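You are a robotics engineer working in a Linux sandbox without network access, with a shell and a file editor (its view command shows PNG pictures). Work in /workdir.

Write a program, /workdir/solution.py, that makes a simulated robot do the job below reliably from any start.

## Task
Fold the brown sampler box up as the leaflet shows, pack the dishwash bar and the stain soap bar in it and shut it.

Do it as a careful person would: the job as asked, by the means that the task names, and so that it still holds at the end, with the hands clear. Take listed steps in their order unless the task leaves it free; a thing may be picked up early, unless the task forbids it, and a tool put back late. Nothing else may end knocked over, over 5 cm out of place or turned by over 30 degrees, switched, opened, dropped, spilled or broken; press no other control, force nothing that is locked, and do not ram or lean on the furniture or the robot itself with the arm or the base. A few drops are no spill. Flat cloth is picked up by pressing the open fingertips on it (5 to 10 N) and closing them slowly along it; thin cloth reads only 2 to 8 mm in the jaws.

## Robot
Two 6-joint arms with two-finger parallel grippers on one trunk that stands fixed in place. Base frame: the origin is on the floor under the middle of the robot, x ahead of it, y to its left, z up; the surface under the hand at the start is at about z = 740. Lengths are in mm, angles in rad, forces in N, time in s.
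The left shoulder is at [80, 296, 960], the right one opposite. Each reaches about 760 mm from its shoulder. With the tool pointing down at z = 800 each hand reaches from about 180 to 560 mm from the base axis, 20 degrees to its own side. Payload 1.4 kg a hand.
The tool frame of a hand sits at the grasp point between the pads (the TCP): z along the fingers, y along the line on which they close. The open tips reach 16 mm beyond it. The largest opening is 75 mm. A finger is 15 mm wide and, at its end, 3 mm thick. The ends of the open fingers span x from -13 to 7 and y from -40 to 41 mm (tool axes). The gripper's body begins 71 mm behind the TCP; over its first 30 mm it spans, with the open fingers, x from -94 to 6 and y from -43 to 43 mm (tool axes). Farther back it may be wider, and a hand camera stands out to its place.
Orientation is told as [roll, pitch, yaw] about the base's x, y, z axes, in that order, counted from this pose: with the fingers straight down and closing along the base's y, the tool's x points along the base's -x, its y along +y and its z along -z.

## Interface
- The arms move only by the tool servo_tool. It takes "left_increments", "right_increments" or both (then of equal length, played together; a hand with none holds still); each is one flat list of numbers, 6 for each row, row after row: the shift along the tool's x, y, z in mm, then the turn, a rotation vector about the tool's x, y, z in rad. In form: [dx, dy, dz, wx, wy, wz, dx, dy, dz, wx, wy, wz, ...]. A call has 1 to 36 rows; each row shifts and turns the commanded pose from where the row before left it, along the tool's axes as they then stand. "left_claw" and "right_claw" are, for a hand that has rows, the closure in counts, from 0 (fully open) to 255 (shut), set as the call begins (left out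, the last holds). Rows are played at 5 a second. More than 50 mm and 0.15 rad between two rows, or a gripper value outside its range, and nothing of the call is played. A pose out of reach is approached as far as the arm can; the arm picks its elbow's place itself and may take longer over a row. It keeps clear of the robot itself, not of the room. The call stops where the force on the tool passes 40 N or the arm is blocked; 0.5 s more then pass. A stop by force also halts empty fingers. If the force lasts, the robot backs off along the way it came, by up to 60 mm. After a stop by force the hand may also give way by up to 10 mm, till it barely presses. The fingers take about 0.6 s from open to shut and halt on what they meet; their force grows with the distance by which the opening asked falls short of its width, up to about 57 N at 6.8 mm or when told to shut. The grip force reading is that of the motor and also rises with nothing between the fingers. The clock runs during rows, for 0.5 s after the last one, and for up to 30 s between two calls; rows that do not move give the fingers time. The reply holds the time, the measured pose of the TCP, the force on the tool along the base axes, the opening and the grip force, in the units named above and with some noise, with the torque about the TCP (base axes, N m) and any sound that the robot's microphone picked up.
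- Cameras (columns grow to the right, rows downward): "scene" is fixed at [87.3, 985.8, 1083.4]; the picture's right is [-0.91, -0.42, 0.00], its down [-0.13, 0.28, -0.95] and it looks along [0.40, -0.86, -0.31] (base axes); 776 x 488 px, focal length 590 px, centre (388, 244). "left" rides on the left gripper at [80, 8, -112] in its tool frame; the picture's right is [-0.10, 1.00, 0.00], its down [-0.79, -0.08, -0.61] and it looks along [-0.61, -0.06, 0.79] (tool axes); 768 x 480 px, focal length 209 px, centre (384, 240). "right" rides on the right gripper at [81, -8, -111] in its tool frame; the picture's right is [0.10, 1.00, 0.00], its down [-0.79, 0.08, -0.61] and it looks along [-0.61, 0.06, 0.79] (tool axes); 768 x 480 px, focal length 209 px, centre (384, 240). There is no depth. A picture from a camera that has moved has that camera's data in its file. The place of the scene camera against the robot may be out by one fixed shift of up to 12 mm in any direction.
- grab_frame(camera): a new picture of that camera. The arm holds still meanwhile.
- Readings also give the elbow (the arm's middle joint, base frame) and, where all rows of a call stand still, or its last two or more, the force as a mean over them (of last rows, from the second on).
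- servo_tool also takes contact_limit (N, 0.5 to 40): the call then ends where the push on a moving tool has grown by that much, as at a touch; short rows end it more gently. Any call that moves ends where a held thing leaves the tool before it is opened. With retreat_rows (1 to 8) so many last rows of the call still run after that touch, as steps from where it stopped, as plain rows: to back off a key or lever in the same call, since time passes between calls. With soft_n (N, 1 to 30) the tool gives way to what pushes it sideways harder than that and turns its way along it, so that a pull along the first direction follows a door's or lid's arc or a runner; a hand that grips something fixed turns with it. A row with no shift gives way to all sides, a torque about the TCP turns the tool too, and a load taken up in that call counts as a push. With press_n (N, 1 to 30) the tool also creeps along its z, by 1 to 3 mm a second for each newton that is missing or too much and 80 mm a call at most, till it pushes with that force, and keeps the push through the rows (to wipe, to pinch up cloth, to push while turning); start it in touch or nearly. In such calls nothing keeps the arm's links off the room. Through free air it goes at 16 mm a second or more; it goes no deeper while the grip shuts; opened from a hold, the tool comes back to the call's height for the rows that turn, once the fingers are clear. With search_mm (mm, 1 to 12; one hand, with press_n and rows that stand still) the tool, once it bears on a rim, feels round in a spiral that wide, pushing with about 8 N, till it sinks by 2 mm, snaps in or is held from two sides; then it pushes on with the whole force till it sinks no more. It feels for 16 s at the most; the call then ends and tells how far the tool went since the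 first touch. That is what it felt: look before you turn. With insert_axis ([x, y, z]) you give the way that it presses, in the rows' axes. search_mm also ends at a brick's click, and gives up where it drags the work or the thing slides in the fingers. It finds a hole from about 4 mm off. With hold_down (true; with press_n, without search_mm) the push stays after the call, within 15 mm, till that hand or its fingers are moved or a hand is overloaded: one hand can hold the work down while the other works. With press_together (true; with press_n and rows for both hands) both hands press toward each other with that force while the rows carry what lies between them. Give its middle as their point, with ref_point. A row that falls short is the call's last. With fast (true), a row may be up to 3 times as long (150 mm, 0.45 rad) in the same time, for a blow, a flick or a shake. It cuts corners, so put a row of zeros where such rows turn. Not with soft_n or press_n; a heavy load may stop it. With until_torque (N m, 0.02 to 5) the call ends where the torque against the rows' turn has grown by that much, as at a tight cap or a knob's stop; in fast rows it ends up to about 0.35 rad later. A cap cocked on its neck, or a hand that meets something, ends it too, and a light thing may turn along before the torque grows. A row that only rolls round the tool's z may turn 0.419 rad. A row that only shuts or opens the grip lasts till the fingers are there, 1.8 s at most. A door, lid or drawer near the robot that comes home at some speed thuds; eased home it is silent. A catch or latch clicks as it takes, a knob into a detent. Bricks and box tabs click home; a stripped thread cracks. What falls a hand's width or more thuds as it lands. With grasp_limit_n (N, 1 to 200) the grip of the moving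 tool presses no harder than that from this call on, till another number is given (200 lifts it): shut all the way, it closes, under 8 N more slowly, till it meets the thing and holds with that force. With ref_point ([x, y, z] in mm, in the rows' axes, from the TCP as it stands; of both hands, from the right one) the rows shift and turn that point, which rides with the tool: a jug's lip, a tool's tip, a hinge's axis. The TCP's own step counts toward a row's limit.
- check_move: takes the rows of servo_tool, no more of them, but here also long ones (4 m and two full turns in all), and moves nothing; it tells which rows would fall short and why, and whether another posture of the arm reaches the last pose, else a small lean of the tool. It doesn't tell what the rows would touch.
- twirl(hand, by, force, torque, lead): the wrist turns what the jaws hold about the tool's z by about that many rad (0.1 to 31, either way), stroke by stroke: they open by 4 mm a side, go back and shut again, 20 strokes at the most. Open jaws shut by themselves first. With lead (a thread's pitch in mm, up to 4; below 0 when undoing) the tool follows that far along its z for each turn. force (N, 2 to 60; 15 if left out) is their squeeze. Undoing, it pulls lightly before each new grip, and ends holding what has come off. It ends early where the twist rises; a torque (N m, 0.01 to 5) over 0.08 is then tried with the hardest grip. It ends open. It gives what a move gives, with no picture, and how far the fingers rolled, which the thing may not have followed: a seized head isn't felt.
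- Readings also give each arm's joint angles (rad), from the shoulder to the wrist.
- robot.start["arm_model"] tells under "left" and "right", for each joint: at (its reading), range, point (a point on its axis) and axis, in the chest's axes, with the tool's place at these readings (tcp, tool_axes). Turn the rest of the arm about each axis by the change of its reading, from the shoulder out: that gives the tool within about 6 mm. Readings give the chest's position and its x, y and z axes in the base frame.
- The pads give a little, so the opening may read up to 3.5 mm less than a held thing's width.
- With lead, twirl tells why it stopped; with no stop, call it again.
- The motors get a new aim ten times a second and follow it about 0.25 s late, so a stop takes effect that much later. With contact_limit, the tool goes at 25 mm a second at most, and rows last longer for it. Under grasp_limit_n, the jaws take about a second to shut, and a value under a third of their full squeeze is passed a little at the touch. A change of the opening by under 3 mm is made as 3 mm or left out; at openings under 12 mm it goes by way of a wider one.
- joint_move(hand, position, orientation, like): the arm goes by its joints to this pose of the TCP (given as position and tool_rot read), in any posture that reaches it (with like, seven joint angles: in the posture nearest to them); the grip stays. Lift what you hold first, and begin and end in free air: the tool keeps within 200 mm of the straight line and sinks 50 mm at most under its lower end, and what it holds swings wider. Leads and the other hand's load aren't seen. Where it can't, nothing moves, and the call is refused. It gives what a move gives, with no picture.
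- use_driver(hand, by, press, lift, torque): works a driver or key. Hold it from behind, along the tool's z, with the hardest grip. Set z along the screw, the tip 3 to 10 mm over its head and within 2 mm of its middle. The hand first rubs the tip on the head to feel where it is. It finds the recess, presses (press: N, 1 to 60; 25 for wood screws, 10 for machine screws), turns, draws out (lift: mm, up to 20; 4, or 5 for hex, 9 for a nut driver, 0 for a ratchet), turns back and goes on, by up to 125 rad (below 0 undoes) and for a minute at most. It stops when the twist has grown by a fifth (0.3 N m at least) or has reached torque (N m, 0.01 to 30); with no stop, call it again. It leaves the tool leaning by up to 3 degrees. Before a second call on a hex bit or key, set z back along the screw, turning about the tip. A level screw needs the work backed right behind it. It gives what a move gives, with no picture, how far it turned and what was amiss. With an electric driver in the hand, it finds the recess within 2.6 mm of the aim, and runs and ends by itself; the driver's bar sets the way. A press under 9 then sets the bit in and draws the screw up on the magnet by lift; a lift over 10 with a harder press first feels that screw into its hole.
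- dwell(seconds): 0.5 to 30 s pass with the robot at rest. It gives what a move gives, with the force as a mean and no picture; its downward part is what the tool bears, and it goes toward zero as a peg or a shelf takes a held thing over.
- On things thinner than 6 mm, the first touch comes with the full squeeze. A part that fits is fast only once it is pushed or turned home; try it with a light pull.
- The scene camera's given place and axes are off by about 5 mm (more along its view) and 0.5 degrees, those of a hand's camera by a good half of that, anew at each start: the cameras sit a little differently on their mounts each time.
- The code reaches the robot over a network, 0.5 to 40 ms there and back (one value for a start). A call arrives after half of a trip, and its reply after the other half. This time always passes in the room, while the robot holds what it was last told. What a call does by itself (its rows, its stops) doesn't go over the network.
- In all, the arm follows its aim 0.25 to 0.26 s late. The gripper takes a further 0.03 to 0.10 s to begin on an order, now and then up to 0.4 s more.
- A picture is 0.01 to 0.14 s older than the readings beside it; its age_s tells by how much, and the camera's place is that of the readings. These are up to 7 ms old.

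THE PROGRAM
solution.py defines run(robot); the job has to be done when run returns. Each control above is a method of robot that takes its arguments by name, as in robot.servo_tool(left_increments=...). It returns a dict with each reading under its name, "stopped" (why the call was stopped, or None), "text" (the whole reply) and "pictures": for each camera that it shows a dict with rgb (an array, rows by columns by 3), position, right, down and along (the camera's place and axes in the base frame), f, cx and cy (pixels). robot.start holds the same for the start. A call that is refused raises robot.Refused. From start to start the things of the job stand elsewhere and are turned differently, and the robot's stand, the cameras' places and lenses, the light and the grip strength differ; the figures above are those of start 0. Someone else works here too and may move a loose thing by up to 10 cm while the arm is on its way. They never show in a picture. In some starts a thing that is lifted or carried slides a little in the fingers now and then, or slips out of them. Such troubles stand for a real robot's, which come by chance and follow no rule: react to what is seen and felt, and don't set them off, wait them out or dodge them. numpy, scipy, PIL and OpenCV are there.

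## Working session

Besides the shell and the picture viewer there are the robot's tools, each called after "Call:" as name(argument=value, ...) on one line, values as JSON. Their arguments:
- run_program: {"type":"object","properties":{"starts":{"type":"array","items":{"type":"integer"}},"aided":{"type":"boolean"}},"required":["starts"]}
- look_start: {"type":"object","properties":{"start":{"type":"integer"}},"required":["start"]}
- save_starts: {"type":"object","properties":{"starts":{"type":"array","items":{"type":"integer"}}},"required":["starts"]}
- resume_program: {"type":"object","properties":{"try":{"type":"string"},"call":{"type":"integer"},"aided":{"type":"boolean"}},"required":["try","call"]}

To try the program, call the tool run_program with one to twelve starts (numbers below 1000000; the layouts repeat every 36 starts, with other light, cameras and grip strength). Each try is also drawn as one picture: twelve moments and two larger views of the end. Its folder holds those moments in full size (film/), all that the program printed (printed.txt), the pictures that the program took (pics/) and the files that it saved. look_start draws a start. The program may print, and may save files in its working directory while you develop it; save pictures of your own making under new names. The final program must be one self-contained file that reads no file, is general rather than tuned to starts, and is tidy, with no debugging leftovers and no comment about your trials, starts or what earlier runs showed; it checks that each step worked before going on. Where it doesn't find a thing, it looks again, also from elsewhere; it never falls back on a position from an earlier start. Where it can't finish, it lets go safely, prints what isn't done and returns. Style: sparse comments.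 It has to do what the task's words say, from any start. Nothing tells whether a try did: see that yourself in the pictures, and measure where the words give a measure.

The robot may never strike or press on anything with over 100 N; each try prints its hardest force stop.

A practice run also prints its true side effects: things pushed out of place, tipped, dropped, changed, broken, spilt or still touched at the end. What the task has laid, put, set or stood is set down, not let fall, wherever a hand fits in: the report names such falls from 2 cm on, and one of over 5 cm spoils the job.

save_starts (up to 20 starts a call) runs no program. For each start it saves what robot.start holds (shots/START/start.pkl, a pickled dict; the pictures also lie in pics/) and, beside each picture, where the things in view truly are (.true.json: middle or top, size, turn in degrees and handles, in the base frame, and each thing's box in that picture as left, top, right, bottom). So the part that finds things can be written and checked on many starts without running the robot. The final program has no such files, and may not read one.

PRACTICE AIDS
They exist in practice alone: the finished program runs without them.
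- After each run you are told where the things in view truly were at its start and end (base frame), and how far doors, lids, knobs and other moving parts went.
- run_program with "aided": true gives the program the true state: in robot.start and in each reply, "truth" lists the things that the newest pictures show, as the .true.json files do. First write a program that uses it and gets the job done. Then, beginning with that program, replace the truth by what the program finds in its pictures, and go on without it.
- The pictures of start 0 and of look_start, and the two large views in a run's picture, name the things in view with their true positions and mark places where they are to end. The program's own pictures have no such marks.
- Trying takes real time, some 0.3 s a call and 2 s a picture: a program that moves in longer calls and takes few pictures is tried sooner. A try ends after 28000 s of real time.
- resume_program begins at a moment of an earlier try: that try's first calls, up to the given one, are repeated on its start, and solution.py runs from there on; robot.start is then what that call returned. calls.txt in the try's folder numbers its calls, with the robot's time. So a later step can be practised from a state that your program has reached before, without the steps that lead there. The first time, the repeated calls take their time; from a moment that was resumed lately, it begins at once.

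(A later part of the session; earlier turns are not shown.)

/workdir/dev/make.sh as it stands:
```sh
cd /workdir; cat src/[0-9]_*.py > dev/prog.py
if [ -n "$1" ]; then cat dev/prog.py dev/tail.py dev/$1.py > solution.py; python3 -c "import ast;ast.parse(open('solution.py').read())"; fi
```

Call:
resume_program(try="079_start115", call=534)

```text
start 115: the program ran to its end; ended at 757 s after 7 calls; force stops 1, the hardest at 40 N; side effects: sampler is still touched; picture: runs/085_start115/film.png
truly, at the start (base frame, mm): brown sampler box middle [450.0, 190.0, 741.0], turned 152.0 degrees; dishwash bar middle [332.0, -189.0, 749.0], turned -8.0 degrees; brown sampler box inside top [449.0, 188.0, 743.0], turned 152.0 degrees; stain soap bar middle [467.0, -188.0, 749.0], turned -38.0 degrees; brown sampler box right back ear middle [297.0, 149.0, 741.0], turned to 0.0 degrees (shut 90.0, open 0.0); brown sampler box lid flap middle [301.0, -91.0, 741.0], turned to 0.0 degrees (shut 90.0, open 0.0); brown sampler box back wall middle [398.0, 92.0, 741.0], turned to -0.0 degrees (shut 90.0, open 0.0); brown sampler box right lid wing middle [255.0, 44.0, 741.0], turned to 0.0 degrees (shut 90.0, open 0.0); brown sampler box lid middle [348.0, -1.0, 741.0], turned to 0.0 degrees (shut 90.0, open 0.0); brown sampler box right side middle [347.0, 244.0, 741.0], turned to -0.0 degrees (shut 90.0, open 0.0); brown sampler box left lid wing middle [439.0, -53.0, 741.0], turned to 0.0 degrees (shut 90.0, open 0.0); brown sampler box left back ear middle [501.0, 41.0, 741.0], turned to 0.0 degrees (shut 90.0, open 0.0); brown sampler box right front ear middle [398.0, 339.0, 741.0], turned to -0.0 degrees (shut 90.0, open 0.0); brown sampler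 box left side middle [552.0, 136.0, 741.0], turned to -0.0 degrees (shut 90.0, open 0.0); brown sampler box front wall middle [501.0, 288.0, 741.0], turned to -0.0 degrees (shut 90.0, open 0.0); brown sampler box wall top middle [517.0, 316.0, 741.0], turned to -0.0 degrees (shut 90.0, open 0.0)
truly, at the end (base frame, mm): brown sampler box middle [378.0, 54.0, 741.0], turned -4.0 degrees; dishwash bar middle [333.0, -271.0, 749.0], turned -7.0 degrees; brown sampler box inside top [378.0, 55.0, 743.0], turned -4.0 degrees; stain soap bar middle [456.0, -274.0, 749.0], turned -37.0 degrees; brown sampler box left front ear middle [315.0, -20.0, 771.0], turned to 89.6 degrees (shut 90.0, open 0.0); brown sampler box wall top middle [372.0, -25.0, 800.0], turned to 80.2 degrees (shut 90.0, open 0.0); brown sampler box left side middle [291.0, 60.0, 771.0], turned to 88.9 degrees (shut 90.0, open 0.0); brown sampler box left back ear middle [326.0, 135.0, 771.0], turned to 90.7 degrees (shut 90.0, open 0.0); brown sampler box inner wall middle [372.0, -21.0, 772.0], turned to 99.0 degrees (shut 90.0, open 0.0); brown sampler box front wall middle [372.0, -28.0, 771.0], turned to 89.6 degrees (shut 90.0, open 0.0); brown sampler box back wall middle [386.0, 164.0, 741.0], turned to 0.1 degrees (shut 90.0, open 0.0); brown sampler box right back ear middle [441.0, 128.0, 771.0], turned to 89.9 degrees (shut 90.0, open 0.0); brown sampler box right front ear middle [430.0, -29.0, 771.0], turned to 89.6 degrees (shut 90.0, open 0.0); brown sampler box right side middle [465.0, 48.0, 771.0], turned to 88.9 degrees (shut 90.0, open 0.0); brown sampler box lid middle [393.0, 269.0, 742.0], turned to -0.1 degrees (shut 90.0, open 0.0); brown sampler box left lid wing middle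 [289.0, 280.0, 742.0], turned to 0.4 degrees (shut 90.0, open 0.0)
truly, parts that move: brown sampler box right back ear turns from 90 (shut) to 0 (open) degrees: 0 at the start, -25.9 to 172.1 on the way, 89.9 at the end; brown sampler box lid flap turns from 90 (shut) to 0 (open) degrees: 0 at the start, 0 to 0 on the way, 0 at the end; brown sampler box back wall turns from 90 (shut) to 0 (open) degrees: -0 at the start, -0.3 to 4.2 on the way, 0.1 at the end; brown sampler box right lid wing turns from 90 (shut) to 0 (open) degrees: 0 at the start, 0 to 0.6 on the way, 0.5 at the end; brown sampler box lid turns from 90 (shut) to 0 (open) degrees: 0 at the start, -0.1 to 0.2 on the way, -0.1 at the end; brown sampler box right side turns from 90 (shut) to 0 (open) degrees: -0 at the start, -0 to 147.1 on the way, 88.9 at the end; brown sampler box left lid wing turns from 90 (shut) to 0 (open) degrees: 0 at the start, 0 to 0.6 on the way, 0.4 at the end; brown sampler box left back ear turns from 90 (shut) to 0 (open) degrees: 0 at the start, -16.1 to 172.1 on the way, 90.7 at the end
```

```bash
cd /workdir && cat runs/085_start115/out.txt | cut -c1-220
```

```text
    518 f:1905 {'right_claw': 255, 'grasp_limit_n': 8} w 8.4 g 42.0 [ 2.  2. 14.] 
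    519 f:1908 {'right_claw': 222, 'grasp_limit_n': 200} w 9.7 g 2.8 [1. 1. 4.] 
    520 f:1912 {} w 9.7 g 3.3 [-13.  -2.  15.] 
   heard: click, click f:1912
    521 f:1912 {} w 9.7 g 3.0 [-13.  -2.  20.] 
    522 f:1913 {'right_claw': 207, 'grasp_limit_n': 200} w 13.4 g 0.1 [-11.  -3.  21.] 
    523 f>rise:391 {'right_claw': 153, 'grasp_limit_n': 200} w 29.2 g 0.1 [ 0. -1. 10.] 
    524 f>rise:392 {} w 29.4 g 0.1 [ 2.  1. -3.] 
MARK end c524 t757 pics0 real7 cpu1 mem86
```

```bash
cd /workdir && sh dev/make.sh && cp dev/prog.py solution.py && cp solution.py dev/final_086.py && python3 -m pyflakes solution.py 2>&1 | head; grep -n "truth\|open(\|pickle" solution.py; wc -l solution.py
```

```text
python3.13: No module named pyflakes
1682 solution.py
```

Call:
run_program(starts=[253,254,256,257,259,260,261,262,263,265,266,268])

```text
start 253: the program ran to its end; ended at 1085 s after 741 calls; force stops 0; side effects: none; picture: runs/086_start253/film.png
truly, at the start (base frame, mm): brown sampler box middle [378.0, 344.0, 741.0], turned 0.0 degrees; dishwash bar middle [299.0, -233.0, 749.0], turned 21.0 degrees; brown sampler box inside top [378.0, 346.0, 743.0], turned 0.0 degrees; stain soap bar middle [479.0, -234.0, 749.0], turned -166.0 degrees; brown sampler box left front ear middle [263.0, 236.0, 741.0], turned to -0.0 degrees (shut 90.0, open 0.0); brown sampler box front wall middle [378.0, 233.0, 741.0], turned to -0.0 degrees (shut 90.0, open 0.0); brown sampler box wall top middle [378.0, 201.0, 741.0], turned to -0.0 degrees (shut 90.0, open 0.0); brown sampler box inner wall middle [378.0, 169.0, 741.0], turned to 0.0 degrees (shut 90.0, open 0.0); brown sampler box left side middle [262.0, 344.0, 741.0], turned to -0.0 degrees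 (shut 90.0, open 0.0); brown sampler box right front ear middle [494.0, 237.0, 741.0], turned to -0.0 degrees (shut 90.0, open 0.0); brown sampler box right side middle [494.0, 345.0, 741.0], turned to -0.0 degrees (shut 90.0, open 0.0); brown sampler box left back ear middle [262.0, 452.0, 741.0], turned to 0.0 degrees (shut 90.0, open 0.0); brown sampler box back wall middle [378.0, 455.0, 741.0], turned to -0.0 degrees (shut 90.0, open 0.0); brown sampler box right back ear middle [493.0, 452.0, 741.0], turned to 0.0 degrees (shut 90.0, open 0.0); brown sampler box left lid wing middle [273.0, 564.0, 741.0], turned to 0.0 degrees (shut 90.0, open 0.0); brown sampler box lid middle [377.0, 560.0, 741.0], turned to 0.0 degrees (shut 90.0, open 0.0)
truly, at the end (base frame, mm): brown sampler box middle [364.0, 41.0, 741.0], turned 1.0 degrees; dishwash bar middle [396.0, 33.0, 752.0], turned 92.0 degrees; brown sampler box inside top [364.0, 43.0, 743.0], turned 1.0 degrees; stain soap bar middle [329.0, 33.0, 752.0], turned -88.0 degrees; brown sampler box wall top middle [365.0, -38.0, 800.0], turned to 88.6 degrees (shut 90.0, open 0.0); brown sampler box left front ear middle [308.0, -39.0, 771.0], turned to 89.6 degrees (shut 90.0, open 0.0); brown sampler box front wall middle [365.0, -41.0, 771.0], turned to 89.5 degrees (shut 90.0, open 0.0); brown sampler box inner wall middle [365.0, -34.0, 771.0], turned to 90.7 degrees (shut 90.0, open 0.0); brown sampler box lid flap middle [365.0, -29.0, 775.0], turned to 87.6 degrees (shut 90.0, open 0.0); brown sampler box left back ear middle [305.0, 118.0, 771.0], turned to 89.5 degrees (shut 90.0, open 0.0); brown sampler box back wall middle [362.0, 124.0, 771.0], turned to 87.9 degrees (shut 90.0, open 0.0);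 brown sampler box right back ear middle [420.0, 120.0, 771.0], turned to 89.5 degrees (shut 90.0, open 0.0); brown sampler box left side middle [277.0, 39.0, 771.0], turned to 89.3 degrees (shut 90.0, open 0.0); brown sampler box left lid wing middle [284.0, 43.0, 777.0], turned to 95.6 degrees (shut 90.0, open 0.0); brown sampler box lid middle [364.0, 48.0, 799.0], turned to 92.2 degrees (shut 90.0, open 0.0); brown sampler box right lid wing middle [444.0, 46.0, 777.0], turned to 94.5 degrees (shut 90.0, open 0.0)
truly, parts that move: brown sampler box left front ear turns from 90 (shut) to 0 (open) degrees: -0 at the start, -24.4 to 172.1 on the way, 89.6 at the end; brown sampler box front wall turns from 90 (shut) to 0 (open) degrees: -0 at the start, -0.3 to 90.5 on the way, 89.5 at the end; brown sampler box wall top turns from 90 (shut) to 0 (open) degrees: -0 at the start, -0.6 to 90.2 on the way, 88.6 at the end; brown sampler box inner wall turns from 90 (shut) to 0 (open) degrees: 0 at the start, 0 to 131.5 on the way, 90.7 at the end; brown sampler box left side turns from 90 (shut) to 0 (open) degrees: -0 at the start, -0 to 146.7 on the way, 89.3 at the end; brown sampler box right front ear turns from 90 (shut) to 0 (open) degrees: -0 at the start, -25.4 to 172.1 on the way, 89.6 at the end; brown sampler box right side turns from 90 (shut) to 0 (open) degrees: -0 at the start, -0 to 147 on the way, 89.3 at the end; brown sampler box left back ear turns from 90 (shut) to 0 (open) degrees: 0 at the start, -24.7 to 172.1 on the way, 89.5 at the end
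The box is folded, packed and shut.

start 254: the program ran to its end; ended at 1140 s after 770 calls; force stops 1, the hardest at 40 N; side effects: none; picture: runs/086_start254/film.png
truly, at the start (base frame, mm): brown sampler box middle [500.0, 200.0, 741.0], turned -23.0 degrees; dishwash bar middle [493.0, -235.0, 749.0], turned -10.0 degrees; brown sampler box inside top [501.0, 202.0, 743.0], turned -23.0 degrees; stain soap bar middle [634.0, -219.0, 749.0], turned -55.0 degrees; brown sampler box left back ear middle [437.0, 345.0, 741.0], turned to 0.0 degrees (shut 90.0, open 0.0); brown sampler box left lid wing middle [491.0, 444.0, 741.0], turned to 0.0 degrees (shut 90.0, open 0.0); brown sampler box left side middle [394.0, 246.0, 741.0], turned to -0.0 degrees (shut 90.0, open 0.0); brown sampler box back wall middle [544.0, 302.0, 741.0], turned to -0.0 degrees (shut 90.0, open 0.0); brown sampler box lid middle [586.0, 399.0, 741.0], turned to 0.0 degrees (shut 90.0, open 0.0); brown sampler box left front ear middle [351.0, 147.0, 741.0], turned to -0.0 degrees (shut 90.0, open 0.0); brown sampler box lid flap middle [625.0, 492.0, 741.0], turned to 0.0 degrees (shut 90.0, open 0.0)
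truly, at the end (base frame, mm): brown sampler box middle [406.0, 8.0, 741.0], turned 1.0 degrees; dishwash bar middle [436.0, 7.0, 752.0], turned 88.0 degrees; brown sampler box inside top [406.0, 9.0, 743.0], turned 1.0 degrees; stain soap bar middle [371.0, 9.0, 752.0], turned 91.0 degrees; brown sampler box left front ear middle [349.0, -71.0, 771.0], turned to 89.6 degrees (shut 90.0, open 0.0); brown sampler box wall top middle [407.0, -71.0, 800.0], turned to 89.0 degrees (shut 90.0, open 0.0); brown sampler box front wall middle [407.0, -74.0, 771.0], turned to 89.5 degrees (shut 90.0, open 0.0); brown sampler box inner wall middle [407.0, -67.0, 771.0], turned to 90.3 degrees (shut 90.0, open 0.0); brown sampler box lid flap middle [407.0, -63.0, 773.0], turned to 87.0 degrees (shut 90.0, open 0.0); brown sampler box left side middle [319.0, 7.0, 771.0], turned to 89.5 degrees (shut 90.0, open 0.0); brown sampler box left lid wing middle [325.0, 11.0, 776.0], turned to 93.1 degrees (shut 90.0, open 0.0); brown sampler box lid middle [406.0, 15.0, 799.0], turned to 92.8 degrees (shut 90.0, open 0.0); brown sampler box left back ear middle [348.0, 85.0, 771.0], turned to 89.7 degrees (shut 90.0, open 0.0); brown sampler box back wall middle [405.0, 90.0, 771.0], turned to 87.9 degrees (shut 90.0, open 0.0); brown sampler box right back ear middle [463.0, 87.0, 771.0], turned to 89.5 degrees (shut 90.0, open 0.0); brown sampler box right lid wing middle [486.0, 12.0, 776.0], turned to 94.8 degrees (shut 90.0, open 0.0)
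truly, parts that move: brown sampler box left back ear turns from 90 (shut) to 0 (open) degrees: 0 at the start, -25.2 to 172.1 on the way, 89.7 at the end; brown sampler box left lid wing turns from 90 (shut) to 0 (open) degrees: 0 at the start, 0 to 158.3 on the way, 93.1 at the end; brown sampler box left side turns from 90 (shut) to 0 (open) degrees: -0 at the start, -0 to 146.9 on the way, 89.5 at the end; brown sampler box back wall turns from 90 (shut) to 0 (open) degrees: -0 at the start, -2.3 to 90.4 on the way, 87.9 at the end; brown sampler box lid turns from 90 (shut) to 0 (open) degrees: 0 at the start, -3.8 to 93 on the way, 92.8 at the end; brown sampler box left front ear turns from 90 (shut) to 0 (open) degrees: -0 at the start, -24.9 to 172.1 on the way, 89.6 at the end; brown sampler box lid flap turns from 90 (shut) to 0 (open) degrees: 0 at the start, 0 to 135.8 on the way, 87 at the end; brown sampler box inner wall turns from 90 (shut) to 0 (open) degrees: 0 at the start, 0 to 126.4 on the way, 90.3 at the end
The box is folded, packed and shut.

start 256: the program ran to its end; ended at 1081 s after 736 calls; force stops 0; side effects: none; picture: runs/086_start256/film.png
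truly, at the start (base frame, mm): brown sampler box middle [494.0, 226.0, 741.0], turned 140.0 degrees; dishwash bar middle [358.0, -318.0, 749.0], turned -124.0 degrees; brown sampler box inside top [493.0, 224.0, 743.0], turned 140.0 degrees; stain soap bar middle [499.0, -303.0, 749.0], turned -93.0 degrees; brown sampler box lid flap middle [289.0, -16.0, 741.0], turned to 0.0 degrees (shut 90.0, open 0.0); brown sampler box right front ear middle [476.0, 383.0, 741.0], turned to -0.0 degrees (shut 90.0, open 0.0); brown sampler box right side middle [406.0, 301.0, 741.0], turned to -0.0 degrees (shut 90.0, open 0.0); brown sampler box lid middle [354.0, 61.0, 741.0], turned to -0.0 degrees (shut 90.0, open 0.0); brown sampler box left lid wing middle [431.0, -9.0, 741.0], turned to 0.0 degrees (shut 90.0, open 0.0); brown sampler box right lid wing middle [272.0, 126.0, 741.0], turned to 0.0 degrees (shut 90.0, open 0.0); brown sampler box right back ear middle [336.0, 219.0, 741.0], turned to 0.0 degrees (shut 90.0, open 0.0); brown sampler box front wall middle [566.0, 310.0, 741.0], turned to -0.0 degrees (shut 90.0, open 0.0); brown sampler box wall top middle [587.0, 335.0, 741.0], turned to 0.0 degrees (shut 90.0, open 0.0); brown sampler box inner wall middle [608.0, 359.0, 741.0], turned to 0.0 degrees (shut 90.0, open 0.0); brown sampler box back wall middle [422.0, 141.0, 741.0], turned to -0.0 degrees (shut 90.0, open 0.0); brown sampler box left back ear middle [512.0, 69.0, 741.0], turned to 0.0 degrees (shut 90.0, open 0.0)
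truly, at the end (base frame, mm): brown sampler box middle [363.0, 43.0, 741.0], turned 1.0 degrees; dishwash bar middle [395.0, 39.0, 752.0], turned -86.0 degrees; brown sampler box inside top [363.0, 44.0, 743.0], turned 1.0 degrees; stain soap bar middle [326.0, 41.0, 752.0], turned -91.0 degrees; brown sampler box wall top middle [363.0, -36.0, 800.0], turned to 89.1 degrees (shut 90.0, open 0.0); brown sampler box front wall middle [363.0, -39.0, 771.0], turned to 89.5 degrees (shut 90.0, open 0.0); brown sampler box inner wall middle [363.0, -32.0, 771.0], turned to 90.2 degrees (shut 90.0, open 0.0); brown sampler box lid flap middle [363.0, -28.0, 776.0], turned to 87.8 degrees (shut 90.0, open 0.0); brown sampler box left back ear middle [304.0, 120.0, 771.0], turned to 89.5 degrees (shut 90.0, open 0.0); brown sampler box back wall middle [362.0, 125.0, 771.0], turned to 87.8 degrees (shut 90.0, open 0.0); brown sampler box right back ear middle [419.0, 122.0, 771.0], turned to 89.5 degrees (shut 90.0, open 0.0); brown sampler box left side middle [276.0, 42.0, 771.0], turned to 89.3 degrees (shut 90.0, open 0.0); brown sampler box left lid wing middle [282.0, 45.0, 777.0], turned to 93.6 degrees (shut 90.0, open 0.0); brown sampler box lid middle [363.0, 50.0, 800.0], turned to 92.0 degrees (shut 90.0, open 0.0); brown sampler box right lid wing middle [443.0, 47.0, 777.0], turned to 94.6 degrees (shut 90.0, open 0.0); brown sampler box right side middle [449.0, 43.0, 771.0], turned to 89.3 degrees (shut 90.0, open 0.0)
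truly, parts that move: brown sampler box lid flap turns from 90 (shut) to 0 (open) degrees: 0 at the start, 0 to 137 on the way, 87.8 at the end; brown sampler box right front ear turns from 90 (shut) to 0 (open) degrees: -0 at the start, -25.1 to 172.1 on the way, 89.6 at the end; brown sampler box right side turns from 90 (shut) to 0 (open) degrees: -0 at the start, -0 to 146.9 on the way, 89.3 at the end; brown sampler box lid turns from 90 (shut) to 0 (open) degrees: -0 at the start, -2.5 to 92.2 on the way, 92 at the end; brown sampler box left lid wing turns from 90 (shut) to 0 (open) degrees: 0 at the start, 0 to 159.4 on the way, 93.6 at the end; brown sampler box right lid wing turns from 90 (shut) to 0 (open) degrees: 0 at the start, 0 to 161.4 on the way, 94.6 at the end; brown sampler box right back ear turns from 90 (shut) to 0 (open) degrees: 0 at the start, -25.4 to 172.1 on the way, 89.5 at the end; brown sampler box front wall turns from 90 (shut) to 0 (open) degrees: -0 at the start, -0.2 to 90.5 on the way, 89.5 at the end
The box is folded, packed and shut.

start 257: the program ran to its end; ended at 1114 s after 759 calls; force stops 0; side effects: none; picture: runs/086_start257/film.png
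truly, at the start (base frame, mm): brown sampler box middle [489.0, 118.0, 741.0], turned 41.0 degrees; dishwash bar middle [348.0, -279.0, 749.0], turned -180.0 degrees; brown sampler box inside top [487.0, 119.0, 743.0], turned 41.0 degrees; stain soap bar middle [540.0, -249.0, 749.0], turned -45.0 degrees; brown sampler box lid flap middle [279.0, 356.0, 741.0], turned to 0.0 degrees (shut 90.0, open 0.0); brown sampler box right lid wing middle [422.0, 352.0, 741.0], turned to 0.0 degrees (shut 90.0, open 0.0); brown sampler box lid middle [346.0, 280.0, 741.0], turned to -0.0 degrees (shut 90.0, open 0.0); brown sampler box left lid wing middle [265.0, 214.0, 741.0], turned to 0.0 degrees (shut 90.0, open 0.0); brown sampler box back wall middle [415.0, 201.0, 741.0], turned to -0.0 degrees (shut 90.0, open 0.0); brown sampler box right back ear middle [504.0, 275.0, 741.0], turned to 0.0 degrees (shut 90.0, open 0.0); trial disinfectant bottle middle [560.0, -805.0, 806.0], turned 40.0 degrees; brown sampler box left back ear middle [331.0, 123.0, 741.0], turned to 0.0 degrees (shut 90.0, open 0.0); trial toilet cleaner bottle middle [645.0, -794.0, 815.0], turned -70.0 degrees
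truly, at the end (base frame, mm): brown sampler box middle [357.0, 43.0, 741.0], turned 2.0 degrees; dishwash bar middle [390.0, 44.0, 752.0], turned -89.0 degrees; brown sampler box inside top [357.0, 44.0, 743.0], turned 2.0 degrees; stain soap bar middle [323.0, 37.0, 752.0], turned 93.0 degrees; brown sampler box wall top middle [360.0, -36.0, 800.0], turned to 86.7 degrees (shut 90.0, open 0.0); brown sampler box front wall middle [360.0, -39.0, 771.0], turned to 89.5 degrees (shut 90.0, open 0.0); brown sampler box inner wall middle [360.0, -32.0, 771.0], turned to 92.6 degrees (shut 90.0, open 0.0); brown sampler box lid flap middle [360.0, -28.0, 778.0], turned to 88.6 degrees (shut 90.0, open 0.0); brown sampler box left back ear middle [296.0, 119.0, 771.0], turned to 89.5 degrees (shut 90.0, open 0.0); brown sampler box back wall middle [354.0, 125.0, 771.0], turned to 87.8 degrees (shut 90.0, open 0.0); brown sampler box right back ear middle [411.0, 123.0, 771.0], turned to 89.5 degrees (shut 90.0, open 0.0); brown sampler box left lid wing middle [277.0, 43.0, 779.0], turned to 95.0 degrees (shut 90.0, open 0.0); brown sampler box left side middle [270.0, 39.0, 771.0], turned to 89.2 degrees (shut 90.0, open 0.0); brown sampler box lid middle [357.0, 50.0, 801.0], turned to 91.1 degrees (shut 90.0, open 0.0); brown sampler box right lid wing middle [437.0, 49.0, 779.0], turned to 95.5 degrees (shut 90.0, open 0.0); brown sampler box right side middle [444.0, 46.0, 771.0], turned to 89.2 degrees (shut 90.0, open 0.0)
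truly, parts that move: brown sampler box lid flap turns from 90 (shut) to 0 (open) degrees: 0 at the start, 0 to 135.8 on the way, 88.6 at the end; brown sampler box right lid wing turns from 90 (shut) to 0 (open) degrees: 0 at the start, 0 to 162.7 on the way, 95.5 at the end; brown sampler box lid turns from 90 (shut) to 0 (open) degrees: -0 at the start, -2.5 to 91.4 on the way, 91.1 at the end; brown sampler box left lid wing turns from 90 (shut) to 0 (open) degrees: 0 at the start, 0 to 161.7 on the way, 95 at the end; brown sampler box back wall turns from 90 (shut) to 0 (open) degrees: -0 at the start, -2.3 to 90.4 on the way, 87.8 at the end; brown sampler box right back ear turns from 90 (shut) to 0 (open) degrees: 0 at the start, -25 to 172.1 on the way, 89.5 at the end; brown sampler box left back ear turns from 90 (shut) to 0 (open) degrees: 0 at the start, -23.5 to 172.1 on the way, 89.5 at the end; brown sampler box left front ear turns from 90 (shut) to 0 (open) degrees: -0 at the start, -23.2 to 172.1 on the way, 89.6 at the end
The box is folded, packed and shut.

start 259: the program ran to its end; ended at 1086 s after 750 calls; force stops 1, the hardest at 40 N; side effects: none; picture: runs/086_start259/film.png
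truly, at the start (base frame, mm): brown sampler box middle [450.0, 190.0, 741.0], turned 152.0 degrees; dishwash bar middle [332.0, -189.0, 749.0], turned -8.0 degrees; brown sampler box inside top [449.0, 188.0, 743.0], turned 152.0 degrees; stain soap bar middle [467.0, -188.0, 749.0], turned -38.0 degrees; brown sampler box right back ear middle [297.0, 149.0, 741.0], turned to 0.0 degrees (shut 90.0, open 0.0); brown sampler box back wall middle [398.0, 92.0, 741.0], turned to -0.0 degrees (shut 90.0, open 0.0); brown sampler box right lid wing middle [255.0, 44.0, 741.0], turned to 0.0 degrees (shut 90.0, open 0.0); brown sampler box right side middle [347.0, 244.0, 741.0], turned to -0.0 degrees (shut 90.0, open 0.0); brown sampler box lid middle [348.0, -1.0, 741.0], turned to 0.0 degrees (shut 90.0, open 0.0); brown sampler box left back ear middle [501.0, 41.0, 741.0], turned to 0.0 degrees (shut 90.0, open 0.0); brown sampler box lid flap middle [301.0, -91.0, 741.0], turned to 0.0 degrees (shut 90.0, open 0.0); brown sampler box left lid wing middle [439.0, -53.0, 741.0], turned to 0.0 degrees (shut 90.0, open 0.0); brown sampler box right front ear middle [398.0, 339.0, 741.0], turned to -0.0 degrees (shut 90.0, open 0.0); brown sampler box left side middle [552.0, 136.0, 741.0], turned to -0.0 degrees (shut 90.0, open 0.0); brown sampler box front wall middle [501.0, 288.0, 741.0], turned to -0.0 degrees (shut 90.0, open 0.0); brown sampler box wall top middle [517.0, 316.0, 741.0], turned to -0.0 degrees (shut 90.0, open 0.0)
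truly, at the end (base frame, mm): brown sampler box middle [360.0, 27.0, 741.0], turned -2.0 degrees; dishwash bar middle [391.0, 17.0, 752.0], turned 87.0 degrees; brown sampler box inside top [360.0, 29.0, 743.0], turned -2.0 degrees; stain soap bar middle [328.0, 27.0, 752.0], turned 88.0 degrees; brown sampler box wall top middle [357.0, -51.0, 800.0], turned to 87.4 degrees (shut 90.0, open 0.0); brown sampler box front wall middle [357.0, -55.0, 771.0], turned to 89.5 degrees (shut 90.0, open 0.0); brown sampler box inner wall middle [357.0, -47.0, 771.0], turned to 91.9 degrees (shut 90.0, open 0.0); brown sampler box lid flap middle [357.0, -43.0, 772.0], turned to 86.7 degrees (shut 90.0, open 0.0); brown sampler box left back ear middle [306.0, 108.0, 771.0], turned to 89.5 degrees (shut 90.0, open 0.0); brown sampler box back wall middle [363.0, 110.0, 771.0], turned to 87.9 degrees (shut 90.0, open 0.0); brown sampler box right back ear middle [420.0, 103.0, 771.0], turned to 89.5 degrees (shut 90.0, open 0.0); brown sampler box left side middle [273.0, 30.0, 771.0], turned to 89.5 degrees (shut 90.0, open 0.0); brown sampler box left lid wing middle [280.0, 34.0, 776.0], turned to 94.4 degrees (shut 90.0, open 0.0); brown sampler box lid middle [360.0, 34.0, 798.0], turned to 93.2 degrees (shut 90.0, open 0.0); brown sampler box right lid wing middle [440.0, 28.0, 776.0], turned to 95.1 degrees (shut 90.0, open 0.0); brown sampler box right side middle [447.0, 24.0, 771.0], turned to 89.5 degrees (shut 90.0, open 0.0)
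truly, parts that move: brown sampler box right back ear turns from 90 (shut) to 0 (open) degrees: 0 at the start, -24.2 to 172.1 on the way, 89.5 at the end; brown sampler box back wall turns from 90 (shut) to 0 (open) degrees: -0 at the start, -2.3 to 90.5 on the way, 87.9 at the end; brown sampler box right lid wing turns from 90 (shut) to 0 (open) degrees: 0 at the start, 0 to 162 on the way, 95.1 at the end; brown sampler box right side turns from 90 (shut) to 0 (open) degrees: -0 at the start, -0 to 146.5 on the way, 89.5 at the end; brown sampler box lid turns from 90 (shut) to 0 (open) degrees: 0 at the start, -2.5 to 93.2 on the way, 93.2 at the end; brown sampler box left back ear turns from 90 (shut) to 0 (open) degrees: 0 at the start, -24.2 to 172.1 on the way, 89.5 at the end; brown sampler box lid flap turns from 90 (shut) to 0 (open) degrees: 0 at the start, 0 to 136.8 on the way, 86.7 at the end; brown sampler box left lid wing turns from 90 (shut) to 0 (open) degrees: 0 at the start, 0 to 160.6 on the way, 94.4 at the end
The box is folded, packed and shut.

start 260: the program ran to its end; ended at 1162 s after 797 calls; force stops 0; side effects: none; picture: runs/086_start260/film.png
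truly, at the start (base frame, mm): brown sampler box middle [465.0, 196.0, 741.0], turned 10.0 degrees; dishwash bar middle [355.0, -190.0, 749.0], turned -93.0 degrees; brown sampler box inside top [464.0, 198.0, 743.0], turned 10.0 degrees; stain soap bar middle [505.0, -212.0, 749.0], turned 140.0 degrees; brown sampler box left side middle [351.0, 176.0, 741.0], turned to -0.0 degrees (shut 90.0, open 0.0); brown sampler box left back ear middle [332.0, 282.0, 741.0], turned to 0.0 degrees (shut 90.0, open 0.0); brown sampler box back wall middle [446.0, 305.0, 741.0], turned to -0.0 degrees (shut 90.0, open 0.0); brown sampler box left front ear middle [369.0, 70.0, 741.0], turned to -0.0 degrees (shut 90.0, open 0.0); brown sampler box left lid wing middle [324.0, 395.0, 741.0], turned to 0.0 degrees (shut 90.0, open 0.0); brown sampler box front wall middle [484.0, 87.0, 741.0], turned to -0.0 degrees (shut 90.0, open 0.0); brown sampler box lid middle [428.0, 409.0, 741.0], turned to 0.0 degrees (shut 90.0, open 0.0); brown sampler box wall top middle [489.0, 55.0, 741.0], turned to -0.0 degrees (shut 90.0, open 0.0); brown sampler box right side middle [579.0, 216.0, 741.0], turned to -0.0 degrees (shut 90.0, open 0.0); brown sampler box right back ear middle [560.0, 322.0, 741.0], turned to 0.0 degrees (shut 90.0, open 0.0); brown sampler box inner wall middle [495.0, 24.0, 741.0], turned to 0.0 degrees (shut 90.0, open 0.0); brown sampler box right front ear middle [597.0, 110.0, 741.0], turned to -0.0 degrees (shut 90.0, open 0.0)
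truly, at the end (base frame, mm): brown sampler box middle [372.0, 32.0, 741.0], turned -1.0 degrees; dishwash bar middle [404.0, 30.0, 752.0], turned -90.0 degrees; brown sampler box inside top [372.0, 34.0, 743.0], turned -1.0 degrees; stain soap bar middle [336.0, 30.0, 752.0], turned -91.0 degrees; brown sampler box wall top middle [371.0, -46.0, 800.0], turned to 87.4 degrees (shut 90.0, open 0.0); brown sampler box front wall middle [371.0, -50.0, 771.0], turned to 89.5 degrees (shut 90.0, open 0.0); brown sampler box inner wall middle [371.0, -43.0, 771.0], turned to 91.9 degrees (shut 90.0, open 0.0); brown sampler box lid flap middle [371.0, -38.0, 775.0], turned to 87.6 degrees (shut 90.0, open 0.0); brown sampler box left back ear middle [315.0, 111.0, 771.0], turned to 89.5 degrees (shut 90.0, open 0.0); brown sampler box back wall middle [373.0, 115.0, 771.0], turned to 87.8 degrees (shut 90.0, open 0.0); brown sampler box right back ear middle [430.0, 110.0, 771.0], turned to 89.5 degrees (shut 90.0, open 0.0); brown sampler box left side middle [285.0, 33.0, 771.0], turned to 89.4 degrees (shut 90.0, open 0.0); brown sampler box left lid wing middle [290.0, 37.0, 777.0], turned to 90.1 degrees (shut 90.0, open 0.0); brown sampler box lid middle [372.0, 39.0, 799.0], turned to 92.2 degrees (shut 90.0, open 0.0); brown sampler box right lid wing middle [453.0, 35.0, 777.0], turned to 91.9 degrees (shut 90.0, open 0.0); brown sampler box right side middle [459.0, 31.0, 771.0], turned to 89.4 degrees (shut 90.0, open 0.0)
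truly, parts that move: brown sampler box left side turns from 90 (shut) to 0 (open) degrees: -0 at the start, -0 to 146.8 on the way, 89.4 at the end; brown sampler box left back ear turns from 90 (shut) to 0 (open) degrees: 0 at the start, -25.1 to 172.1 on the way, 89.5 at the end; brown sampler box back wall turns from 90 (shut) to 0 (open) degrees: -0 at the start, -2.2 to 90.4 on the way, 87.8 at the end; brown sampler box left front ear turns from 90 (shut) to 0 (open) degrees: -0 at the start, -24.8 to 172.1 on the way, 89.6 at the end; brown sampler box left lid wing turns from 90 (shut) to 0 (open) degrees: 0 at the start, 0 to 153.3 on the way, 90.1 at the end; brown sampler box front wall turns from 90 (shut) to 0 (open) degrees: -0 at the start, -0.3 to 90.5 on the way, 89.5 at the end; brown sampler box lid turns from 90 (shut) to 0 (open) degrees: 0 at the start, -2 to 92.5 on the way, 92.2 at the end; brown sampler box wall top turns from 90 (shut) to 0 (open) degrees: -0 at the start, -0.2 to 88.9 on the way, 87.4 at the end
The box is folded, packed and shut.

start 261: the program ran to its end; ended at 1073 s after 738 calls; force stops 1, the hardest at 40 N; side effects: none; picture: runs/086_start261/film.png
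truly, at the start (base frame, mm): brown sampler box middle [438.0, 55.0, 741.0], turned 17.0 degrees; dishwash bar middle [372.0, -289.0, 749.0], turned 108.0 degrees; brown sampler box inside top [437.0, 57.0, 743.0], turned 17.0 degrees; stain soap bar middle [485.0, -244.0, 749.0], turned 111.0 degrees; brown sampler box left side middle [327.0, 21.0, 741.0], turned to -0.0 degrees (shut 90.0, open 0.0); brown sampler box left back ear middle [296.0, 124.0, 741.0], turned to 0.0 degrees (shut 90.0, open 0.0); brown sampler box back wall middle [405.0, 161.0, 741.0], turned to -0.0 degrees (shut 90.0, open 0.0); brown sampler box left front ear middle [359.0, -82.0, 741.0], turned to -0.0 degrees (shut 90.0, open 0.0); brown sampler box left lid wing middle [274.0, 234.0, 741.0], turned to 0.0 degrees (shut 90.0, open 0.0); brown sampler box front wall middle [470.0, -51.0, 741.0], turned to -0.0 degrees (shut 90.0, open 0.0); brown sampler box lid middle [375.0, 262.0, 741.0], turned to 0.0 degrees (shut 90.0, open 0.0); brown sampler box wall top middle [480.0, -82.0, 741.0], turned to -0.0 degrees (shut 90.0, open 0.0); brown sampler box right side middle [548.0, 89.0, 741.0], turned to -0.0 degrees (shut 90.0, open 0.0); brown sampler box right back ear middle [517.0, 192.0, 741.0], turned to 0.0 degrees (shut 90.0, open 0.0); brown sampler box inner wall middle [489.0, -112.0, 741.0], turned to 0.0 degrees (shut 90.0, open 0.0); brown sampler box right front ear middle [580.0, -14.0, 741.0], turned to -0.0 degrees (shut 90.0, open 0.0)
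truly, at the end (base frame, mm): brown sampler box middle [361.0, 43.0, 741.0], turned 1.0 degrees; dishwash bar middle [392.0, 42.0, 752.0], turned -90.0 degrees; brown sampler box inside top [361.0, 45.0, 743.0], turned 1.0 degrees; stain soap bar middle [327.0, 42.0, 752.0], turned -87.0 degrees; brown sampler box wall top middle [363.0, -35.0, 800.0], turned to 87.5 degrees (shut 90.0, open 0.0); brown sampler box front wall middle [363.0, -39.0, 771.0], turned to 89.5 degrees (shut 90.0, open 0.0); brown sampler box inner wall middle [362.0, -32.0, 771.0], turned to 91.8 degrees (shut 90.0, open 0.0); brown sampler box lid flap middle [362.0, -27.0, 776.0], turned to 88.1 degrees (shut 90.0, open 0.0); brown sampler box left back ear middle [302.0, 120.0, 771.0], turned to 89.9 degrees (shut 90.0, open 0.0); brown sampler box back wall middle [360.0, 126.0, 771.0], turned to 87.8 degrees (shut 90.0, open 0.0); brown sampler box right back ear middle [417.0, 122.0, 771.0], turned to 89.8 degrees (shut 90.0, open 0.0); brown sampler box left side middle [274.0, 42.0, 771.0], turned to 89.3 degrees (shut 90.0, open 0.0); brown sampler box left lid wing middle [281.0, 45.0, 778.0], turned to 93.9 degrees (shut 90.0, open 0.0); brown sampler box lid middle [361.0, 50.0, 800.0], turned to 91.6 degrees (shut 90.0, open 0.0); brown sampler box right lid wing middle [441.0, 48.0, 778.0], turned to 94.5 degrees (shut 90.0, open 0.0); brown sampler box right side middle [448.0, 45.0, 771.0], turned to 89.3 degrees (shut 90.0, open 0.0)
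truly, parts that move: brown sampler box left side turns from 90 (shut) to 0 (open) degrees: -0 at the start, -0 to 146.9 on the way, 89.3 at the end; brown sampler box left back ear turns from 90 (shut) to 0 (open) degrees: 0 at the start, -25.4 to 172.1 on the way, 89.9 at the end; brown sampler box back wall turns from 90 (shut) to 0 (open) degrees: -0 at the start, -2.2 to 90.4 on the way, 87.8 at the end; brown sampler box left front ear turns from 90 (shut) to 0 (open) degrees: -0 at the start, -25 to 172.1 on the way, 89.6 at the end; brown sampler box left lid wing turns from 90 (shut) to 0 (open) degrees: 0 at the start, 0 to 160.2 on the way, 93.9 at the end; brown sampler box front wall turns from 90 (shut) to 0 (open) degrees: -0 at the start, -0.3 to 90.5 on the way, 89.5 at the end; brown sampler box lid turns from 90 (shut) to 0 (open) degrees: 0 at the start, -2.6 to 92.2 on the way, 91.6 at the end; brown sampler box wall top turns from 90 (shut) to 0 (open) degrees: -0 at the start, -0.6 to 89.1 on the way, 87.5 at the end
The box is folded, packed and shut.

start 262: the program ran to its end; ended at 1166 s after 797 calls; force stops 1, the hardest at 40 N; side effects: none; picture: runs/086_start262/film.png
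truly, at the start (base frame, mm): brown sampler box middle [476.0, 279.0, 741.0], turned 160.0 degrees; dishwash bar middle [471.0, -206.0, 749.0], turned 6.0 degrees; brown sampler box inside top [475.0, 278.0, 743.0], turned 160.0 degrees; stain soap bar middle [620.0, -205.0, 749.0], turned 43.0 degrees; brown sampler box right back ear middle [330.0, 217.0, 741.0], turned to 0.0 degrees (shut 90.0, open 0.0); brown sampler box back wall middle [438.0, 175.0, 741.0], turned to -0.0 degrees (shut 90.0, open 0.0); brown sampler box right lid wing middle [303.0, 108.0, 741.0], turned to 0.0 degrees (shut 90.0, open 0.0); brown sampler box right side middle [367.0, 319.0, 741.0], turned to -0.0 degrees (shut 90.0, open 0.0); brown sampler box lid middle [402.0, 76.0, 741.0], turned to -0.0 degrees (shut 90.0, open 0.0); brown sampler box left back ear middle [548.0, 139.0, 741.0], turned to 0.0 degrees (shut 90.0, open 0.0); brown sampler box lid flap middle [368.0, -19.0, 741.0], turned to 0.0 degrees (shut 90.0, open 0.0); brown sampler box left lid wing middle [499.0, 37.0, 741.0], turned to 0.0 degrees (shut 90.0, open 0.0); brown sampler box right front ear middle [404.0, 420.0, 741.0], turned to -0.0 degrees (shut 90.0, open 0.0); brown sampler box left side middle [584.0, 240.0, 741.0], turned to -0.0 degrees (shut 90.0, open 0.0); brown sampler box front wall middle [513.0, 384.0, 741.0], turned to -0.0 degrees (shut 90.0, open 0.0); brown sampler box wall top middle [524.0, 414.0, 741.0], turned to -0.0 degrees (shut 90.0, open 0.0)
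truly, at the end (base frame, mm): brown sampler box middle [405.0, 13.0, 741.0], turned 0.0 degrees; dishwash bar middle [435.0, 11.0, 752.0], turned 90.0 degrees; brown sampler box inside top [405.0, 15.0, 743.0], turned 0.0 degrees; stain soap bar middle [369.0, 9.0, 752.0], turned 91.0 degrees; brown sampler box wall top middle [405.0, -66.0, 800.0], turned to 87.6 degrees (shut 90.0, open 0.0); brown sampler box front wall middle [405.0, -69.0, 771.0], turned to 89.5 degrees (shut 90.0, open 0.0); brown sampler box inner wall middle [405.0, -62.0, 771.0], turned to 91.7 degrees (shut 90.0, open 0.0); brown sampler box lid flap middle [405.0, -57.0, 774.0], turned to 87.4 degrees (shut 90.0, open 0.0); brown sampler box left back ear middle [347.0, 91.0, 771.0], turned to 89.7 degrees (shut 90.0, open 0.0); brown sampler box left side middle [318.0, 13.0, 771.0], turned to 89.4 degrees (shut 90.0, open 0.0); brown sampler box left lid wing middle [325.0, 16.0, 777.0], turned to 94.4 degrees (shut 90.0, open 0.0); brown sampler box back wall middle [405.0, 96.0, 771.0], turned to 87.9 degrees (shut 90.0, open 0.0); brown sampler box lid middle [405.0, 20.0, 799.0], turned to 92.4 degrees (shut 90.0, open 0.0); brown sampler box right back ear middle [462.0, 92.0, 771.0], turned to 89.5 degrees (shut 90.0, open 0.0); brown sampler box right lid wing middle [484.0, 17.0, 777.0], turned to 97.1 degrees (shut 90.0, open 0.0); brown sampler box right side middle [492.0, 13.0, 771.0], turned to 89.4 degrees (shut 90.0, open 0.0)
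truly, parts that move: brown sampler box right back ear turns from 90 (shut) to 0 (open) degrees: 0 at the start, -24 to 172.1 on the way, 89.5 at the end; brown sampler box back wall turns from 90 (shut) to 0 (open) degrees: -0 at the start, -2.2 to 90.4 on the way, 87.9 at the end; brown sampler box right lid wing turns from 90 (shut) to 0 (open) degrees: 0 at the start, 0 to 165.4 on the way, 97.1 at the end; brown sampler box right side turns from 90 (shut) to 0 (open) degrees: -0 at the start, -0 to 146.4 on the way, 89.4 at the end; brown sampler box lid turns from 90 (shut) to 0 (open) degrees: -0 at the start, -2.5 to 92.5 on the way, 92.4 at the end; brown sampler box left back ear turns from 90 (shut) to 0 (open) degrees: 0 at the start, -21.5 to 172.1 on the way, 89.7 at the end; brown sampler box lid flap turns from 90 (shut) to 0 (open) degrees: 0 at the start, 0 to 136.3 on the way, 87.4 at the end; brown sampler box left lid wing turns from 90 (shut) to 0 (open) degrees: 0 at the start, 0 to 160.6 on the way, 94.4 at the end
The box is folded, packed and shut.

start 263: the program ran to its end; ended at 1107 s after 754 calls; force stops 0; side effects: none; picture: runs/086_start263/film.png
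truly, at the start (base frame, mm): brown sampler box middle [380.0, 252.0, 741.0], turned -178.0 degrees; dishwash bar middle [330.0, -207.0, 749.0], turned 118.0 degrees; brown sampler box inside top [380.0, 250.0, 743.0], turned -178.0 degrees; stain soap bar middle [508.0, -198.0, 749.0], turned 39.0 degrees; brown sampler box right side middle [265.0, 248.0, 741.0], turned to -0.0 degrees (shut 90.0, open 0.0); brown sampler box right back ear middle [268.0, 141.0, 741.0], turned to 0.0 degrees (shut 90.0, open 0.0); brown sampler box back wall middle [384.0, 141.0, 741.0], turned to -0.0 degrees (shut 90.0, open 0.0); brown sampler box right front ear middle [261.0, 356.0, 741.0], turned to -0.0 degrees (shut 90.0, open 0.0); brown sampler box front wall middle [377.0, 363.0, 741.0], turned to -0.0 degrees (shut 90.0, open 0.0); brown sampler box wall top middle [376.0, 395.0, 741.0], turned to -0.0 degrees (shut 90.0, open 0.0); brown sampler box left side middle [496.0, 256.0, 741.0], turned to -0.0 degrees (shut 90.0, open 0.0); brown sampler box inner wall middle [375.0, 427.0, 741.0], turned to -0.0 degrees (shut 90.0, open 0.0); brown sampler box left back ear middle [499.0, 148.0, 741.0], turned to 0.0 degrees (shut 90.0, open 0.0); brown sampler box left front ear middle [492.0, 363.0, 741.0], turned to -0.0 degrees (shut 90.0, open 0.0); brown sampler box right lid wing middle [283.0, 29.0, 741.0], turned to 0.0 degrees (shut 90.0, open 0.0); brown sampler box lid middle [387.0, 36.0, 741.0], turned to 0.0 degrees (shut 90.0, open 0.0)
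truly, at the end (base frame, mm): brown sampler box middle [378.0, 39.0, 741.0], turned 0.0 degrees; dishwash bar middle [412.0, 40.0, 752.0], turned -91.0 degrees; brown sampler box inside top [378.0, 41.0, 743.0], turned 0.0 degrees; stain soap bar middle [344.0, 32.0, 752.0], turned 89.0 degrees; brown sampler box wall top middle [377.0, -40.0, 800.0], turned to 88.7 degrees (shut 90.0, open 0.0); brown sampler box front wall middle [377.0, -43.0, 771.0], turned to 89.5 degrees (shut 90.0, open 0.0); brown sampler box inner wall middle [377.0, -36.0, 771.0], turned to 90.5 degrees (shut 90.0, open 0.0); brown sampler box lid flap middle [377.0, -31.0, 778.0], turned to 88.6 degrees (shut 90.0, open 0.0); brown sampler box left back ear middle [321.0, 118.0, 771.0], turned to 89.5 degrees (shut 90.0, open 0.0); brown sampler box back wall middle [378.0, 122.0, 771.0], turned to 87.8 degrees (shut 90.0, open 0.0); brown sampler box right back ear middle [436.0, 117.0, 771.0], turned to 89.5 degrees (shut 90.0, open 0.0); brown sampler box left lid wing middle [297.0, 43.0, 779.0], turned to 93.6 degrees (shut 90.0, open 0.0); brown sampler box left side middle [291.0, 39.0, 771.0], turned to 89.2 degrees (shut 90.0, open 0.0); brown sampler box lid middle [378.0, 46.0, 801.0], turned to 91.0 degrees (shut 90.0, open 0.0); brown sampler box right lid wing middle [459.0, 41.0, 779.0], turned to 91.6 degrees (shut 90.0, open 0.0); brown sampler box right side middle [465.0, 38.0, 771.0], turned to 89.2 degrees (shut 90.0, open 0.0)
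truly, parts that move: brown sampler box right side turns from 90 (shut) to 0 (open) degrees: -0 at the start, -0 to 146.7 on the way, 89.2 at the end; brown sampler box right back ear turns from 90 (shut) to 0 (open) degrees: 0 at the start, -24.7 to 172 on the way, 89.5 at the end; brown sampler box back wall turns from 90 (shut) to 0 (open) degrees: -0 at the start, -2.3 to 90.4 on the way, 87.8 at the end; brown sampler box right front ear turns from 90 (shut) to 0 (open) degrees: -0 at the start, -24.4 to 172.1 on the way, 89.6 at the end; brown sampler box front wall turns from 90 (shut) to 0 (open) degrees: -0 at the start, -0.3 to 90.5 on the way, 89.5 at the end; brown sampler box wall top turns from 90 (shut) to 0 (open) degrees: -0 at the start, -0.8 to 90.5 on the way, 88.7 at the end; brown sampler box left side turns from 90 (shut) to 0 (open) degrees: -0 at the start, -0 to 147.5 on the way, 89.2 at the end; brown sampler box inner wall turns from 90 (shut) to 0 (open) degrees: -0 at the start, -0 to 129.6 on the way, 90.5 at the end
The box is folded, packed and shut.

start 265: the program ran to its end; ended at 1058 s after 720 calls; force stops 1, the hardest at 40 N; side effects: none; picture: runs/086_start265/film.png
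truly, at the start (base frame, mm): brown sampler box middle [452.0, 91.0, 741.0], turned 4.0 degrees; dishwash bar middle [325.0, -254.0, 749.0], turned 169.0 degrees; brown sampler box inside top [452.0, 92.0, 743.0], turned 4.0 degrees; stain soap bar middle [450.0, -267.0, 749.0], turned 138.0 degrees; brown sampler box left lid wing middle [331.0, 302.0, 741.0], turned to 0.0 degrees (shut 90.0, open 0.0); brown sampler box lid flap middle [428.0, 407.0, 741.0], turned to 0.0 degrees (shut 90.0, open 0.0); brown sampler box lid middle [436.0, 306.0, 741.0], turned to 0.0 degrees (shut 90.0, open 0.0); brown sampler box inner wall middle [466.0, -84.0, 741.0], turned to 0.0 degrees (shut 90.0, open 0.0); brown sampler box wall top middle [463.0, -52.0, 741.0], turned to -0.0 degrees (shut 90.0, open 0.0); brown sampler box left front ear middle [346.0, -25.0, 741.0], turned to -0.0 degrees (shut 90.0, open 0.0); brown sampler box left back ear middle [329.0, 189.0, 741.0], turned to 0.0 degrees (shut 90.0, open 0.0); brown sampler box front wall middle [461.0, -20.0, 741.0], turned to -0.0 degrees (shut 90.0, open 0.0); brown sampler box back wall middle [444.0, 201.0, 741.0], turned to -0.0 degrees (shut 90.0, open 0.0); brown sampler box right lid wing middle [539.0, 318.0, 741.0], turned to 0.0 degrees (shut 90.0, open 0.0); brown sampler box right front ear middle [576.0, -8.0, 741.0], turned to -0.0 degrees (shut 90.0, open 0.0); brown sampler box left side middle [337.0, 82.0, 741.0], turned to -0.0 degrees (shut 90.0, open 0.0)
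truly, at the end (base frame, mm): brown sampler box middle [352.0, 50.0, 741.0], turned 2.0 degrees; dishwash bar middle [383.0, 55.0, 752.0], turned -89.0 degrees; brown sampler box inside top [352.0, 51.0, 743.0], turned 2.0 degrees; stain soap bar middle [316.0, 52.0, 752.0], turned -89.0 degrees; brown sampler box wall top middle [355.0, -29.0, 800.0], turned to 89.0 degrees (shut 90.0, open 0.0); brown sampler box left front ear middle [297.0, -31.0, 771.0], turned to 89.6 degrees (shut 90.0, open 0.0); brown sampler box front wall middle [355.0, -32.0, 771.0], turned to 89.5 degrees (shut 90.0, open 0.0); brown sampler box inner wall middle [354.0, -25.0, 771.0], turned to 90.3 degrees (shut 90.0, open 0.0); brown sampler box lid flap middle [354.0, -21.0, 774.0], turned to 87.3 degrees (shut 90.0, open 0.0); brown sampler box left back ear middle [292.0, 126.0, 771.0], turned to 89.6 degrees (shut 90.0, open 0.0); brown sampler box back wall middle [350.0, 132.0, 771.0], turned to 87.9 degrees (shut 90.0, open 0.0); brown sampler box right back ear middle [407.0, 130.0, 771.0], turned to 89.5 degrees (shut 90.0, open 0.0); brown sampler box left side middle [265.0, 47.0, 771.0], turned to 89.4 degrees (shut 90.0, open 0.0); brown sampler box lid middle [352.0, 57.0, 799.0], turned to 92.5 degrees (shut 90.0, open 0.0); brown sampler box left lid wing middle [272.0, 51.0, 777.0], turned to 93.8 degrees (shut 90.0, open 0.0); brown sampler box right lid wing middle [431.0, 56.0, 777.0], turned to 96.6 degrees (shut 90.0, open 0.0)
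truly, parts that move: brown sampler box left lid wing turns from 90 (shut) to 0 (open) degrees: 0 at the start, 0 to 159.6 on the way, 93.8 at the end; brown sampler box lid flap turns from 90 (shut) to 0 (open) degrees: 0 at the start, 0 to 136.2 on the way, 87.3 at the end; brown sampler box lid turns from 90 (shut) to 0 (open) degrees: 0 at the start, -2.5 to 92.5 on the way, 92.5 at the end; brown sampler box inner wall turns from 90 (shut) to 0 (open) degrees: 0 at the start, 0 to 130.5 on the way, 90.3 at the end; brown sampler box wall top turns from 90 (shut) to 0 (open) degrees: -0 at the start, -0.8 to 90.2 on the way, 89 at the end; brown sampler box left front ear turns from 90 (shut) to 0 (open) degrees: -0 at the start, -23.8 to 172.1 on the way, 89.6 at the end; brown sampler box left back ear turns from 90 (shut) to 0 (open) degrees: 0 at the start, -24.1 to 172.1 on the way, 89.6 at the end; brown sampler box front wall turns from 90 (shut) to 0 (open) degrees: -0 at the start, -0.2 to 90.5 on the way, 89.5 at the end
The box is folded, packed and shut.

start 266: the program ran to its end; ended at 1078 s after 721 calls; force stops 0; side effects: none; picture: runs/086_start266/film.png
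truly, at the start (base frame, mm): brown sampler box middle [479.0, -24.0, 741.0], turned -20.0 degrees; dishwash bar middle [386.0, -325.0, 749.0], turned 80.0 degrees; brown sampler box inside top [480.0, -23.0, 743.0], turned -20.0 degrees; stain soap bar middle [534.0, -369.0, 749.0], turned 174.0 degrees; brown sampler box left lid wing middle [455.0, 218.0, 741.0], turned to 0.0 degrees (shut 90.0, open 0.0); brown sampler box left back ear middle [407.0, 116.0, 741.0], turned to 0.0 degrees (shut 90.0, open 0.0); brown sampler box lid flap middle [586.0, 274.0, 741.0], turned to 0.0 degrees (shut 90.0, open 0.0); brown sampler box lid middle [552.0, 179.0, 741.0], turned to 0.0 degrees (shut 90.0, open 0.0); brown sampler box back wall middle [517.0, 80.0, 741.0], turned to -0.0 degrees (shut 90.0, open 0.0); brown sampler box left side middle [371.0, 14.0, 741.0], turned to -0.0 degrees (shut 90.0, open 0.0)
truly, at the end (base frame, mm): brown sampler box middle [361.0, 18.0, 741.0], turned -2.0 degrees; dishwash bar middle [394.0, 18.0, 752.0], turned 89.0 degrees; brown sampler box inside top [361.0, 20.0, 743.0], turned -2.0 degrees; stain soap bar middle [327.0, 12.0, 752.0], turned -92.0 degrees; brown sampler box wall top middle [359.0, -60.0, 800.0], turned to 88.0 degrees (shut 90.0, open 0.0); brown sampler box front wall middle [359.0, -64.0, 771.0], turned to 89.5 degrees (shut 90.0, open 0.0); brown sampler box inner wall middle [359.0, -56.0, 771.0], turned to 91.2 degrees (shut 90.0, open 0.0); brown sampler box lid flap middle [359.0, -52.0, 773.0], turned to 87.1 degrees (shut 90.0, open 0.0); brown sampler box left back ear middle [306.0, 98.0, 771.0], turned to 89.5 degrees (shut 90.0, open 0.0); brown sampler box back wall middle [364.0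, 101.0, 771.0], turned to 87.9 degrees (shut 90.0, open 0.0); brown sampler box right back ear middle [421.0, 95.0, 771.0], turned to 89.5 degrees (shut 90.0, open 0.0); brown sampler box left side middle [275.0, 21.0, 771.0], turned to 89.4 degrees (shut 90.0, open 0.0); brown sampler box left lid wing middle [281.0, 25.0, 776.0], turned to 94.1 degrees (shut 90.0, open 0.0); brown sampler box lid middle [362.0, 25.0, 799.0], turned to 92.7 degrees (shut 90.0, open 0.0); brown sampler box right lid wing middle [442.0, 20.0, 776.0], turned to 94.5 degrees (shut 90.0, open 0.0); brown sampler box right side middle [448.0, 16.0, 771.0], turned to 89.4 degrees (shut 90.0, open 0.0)
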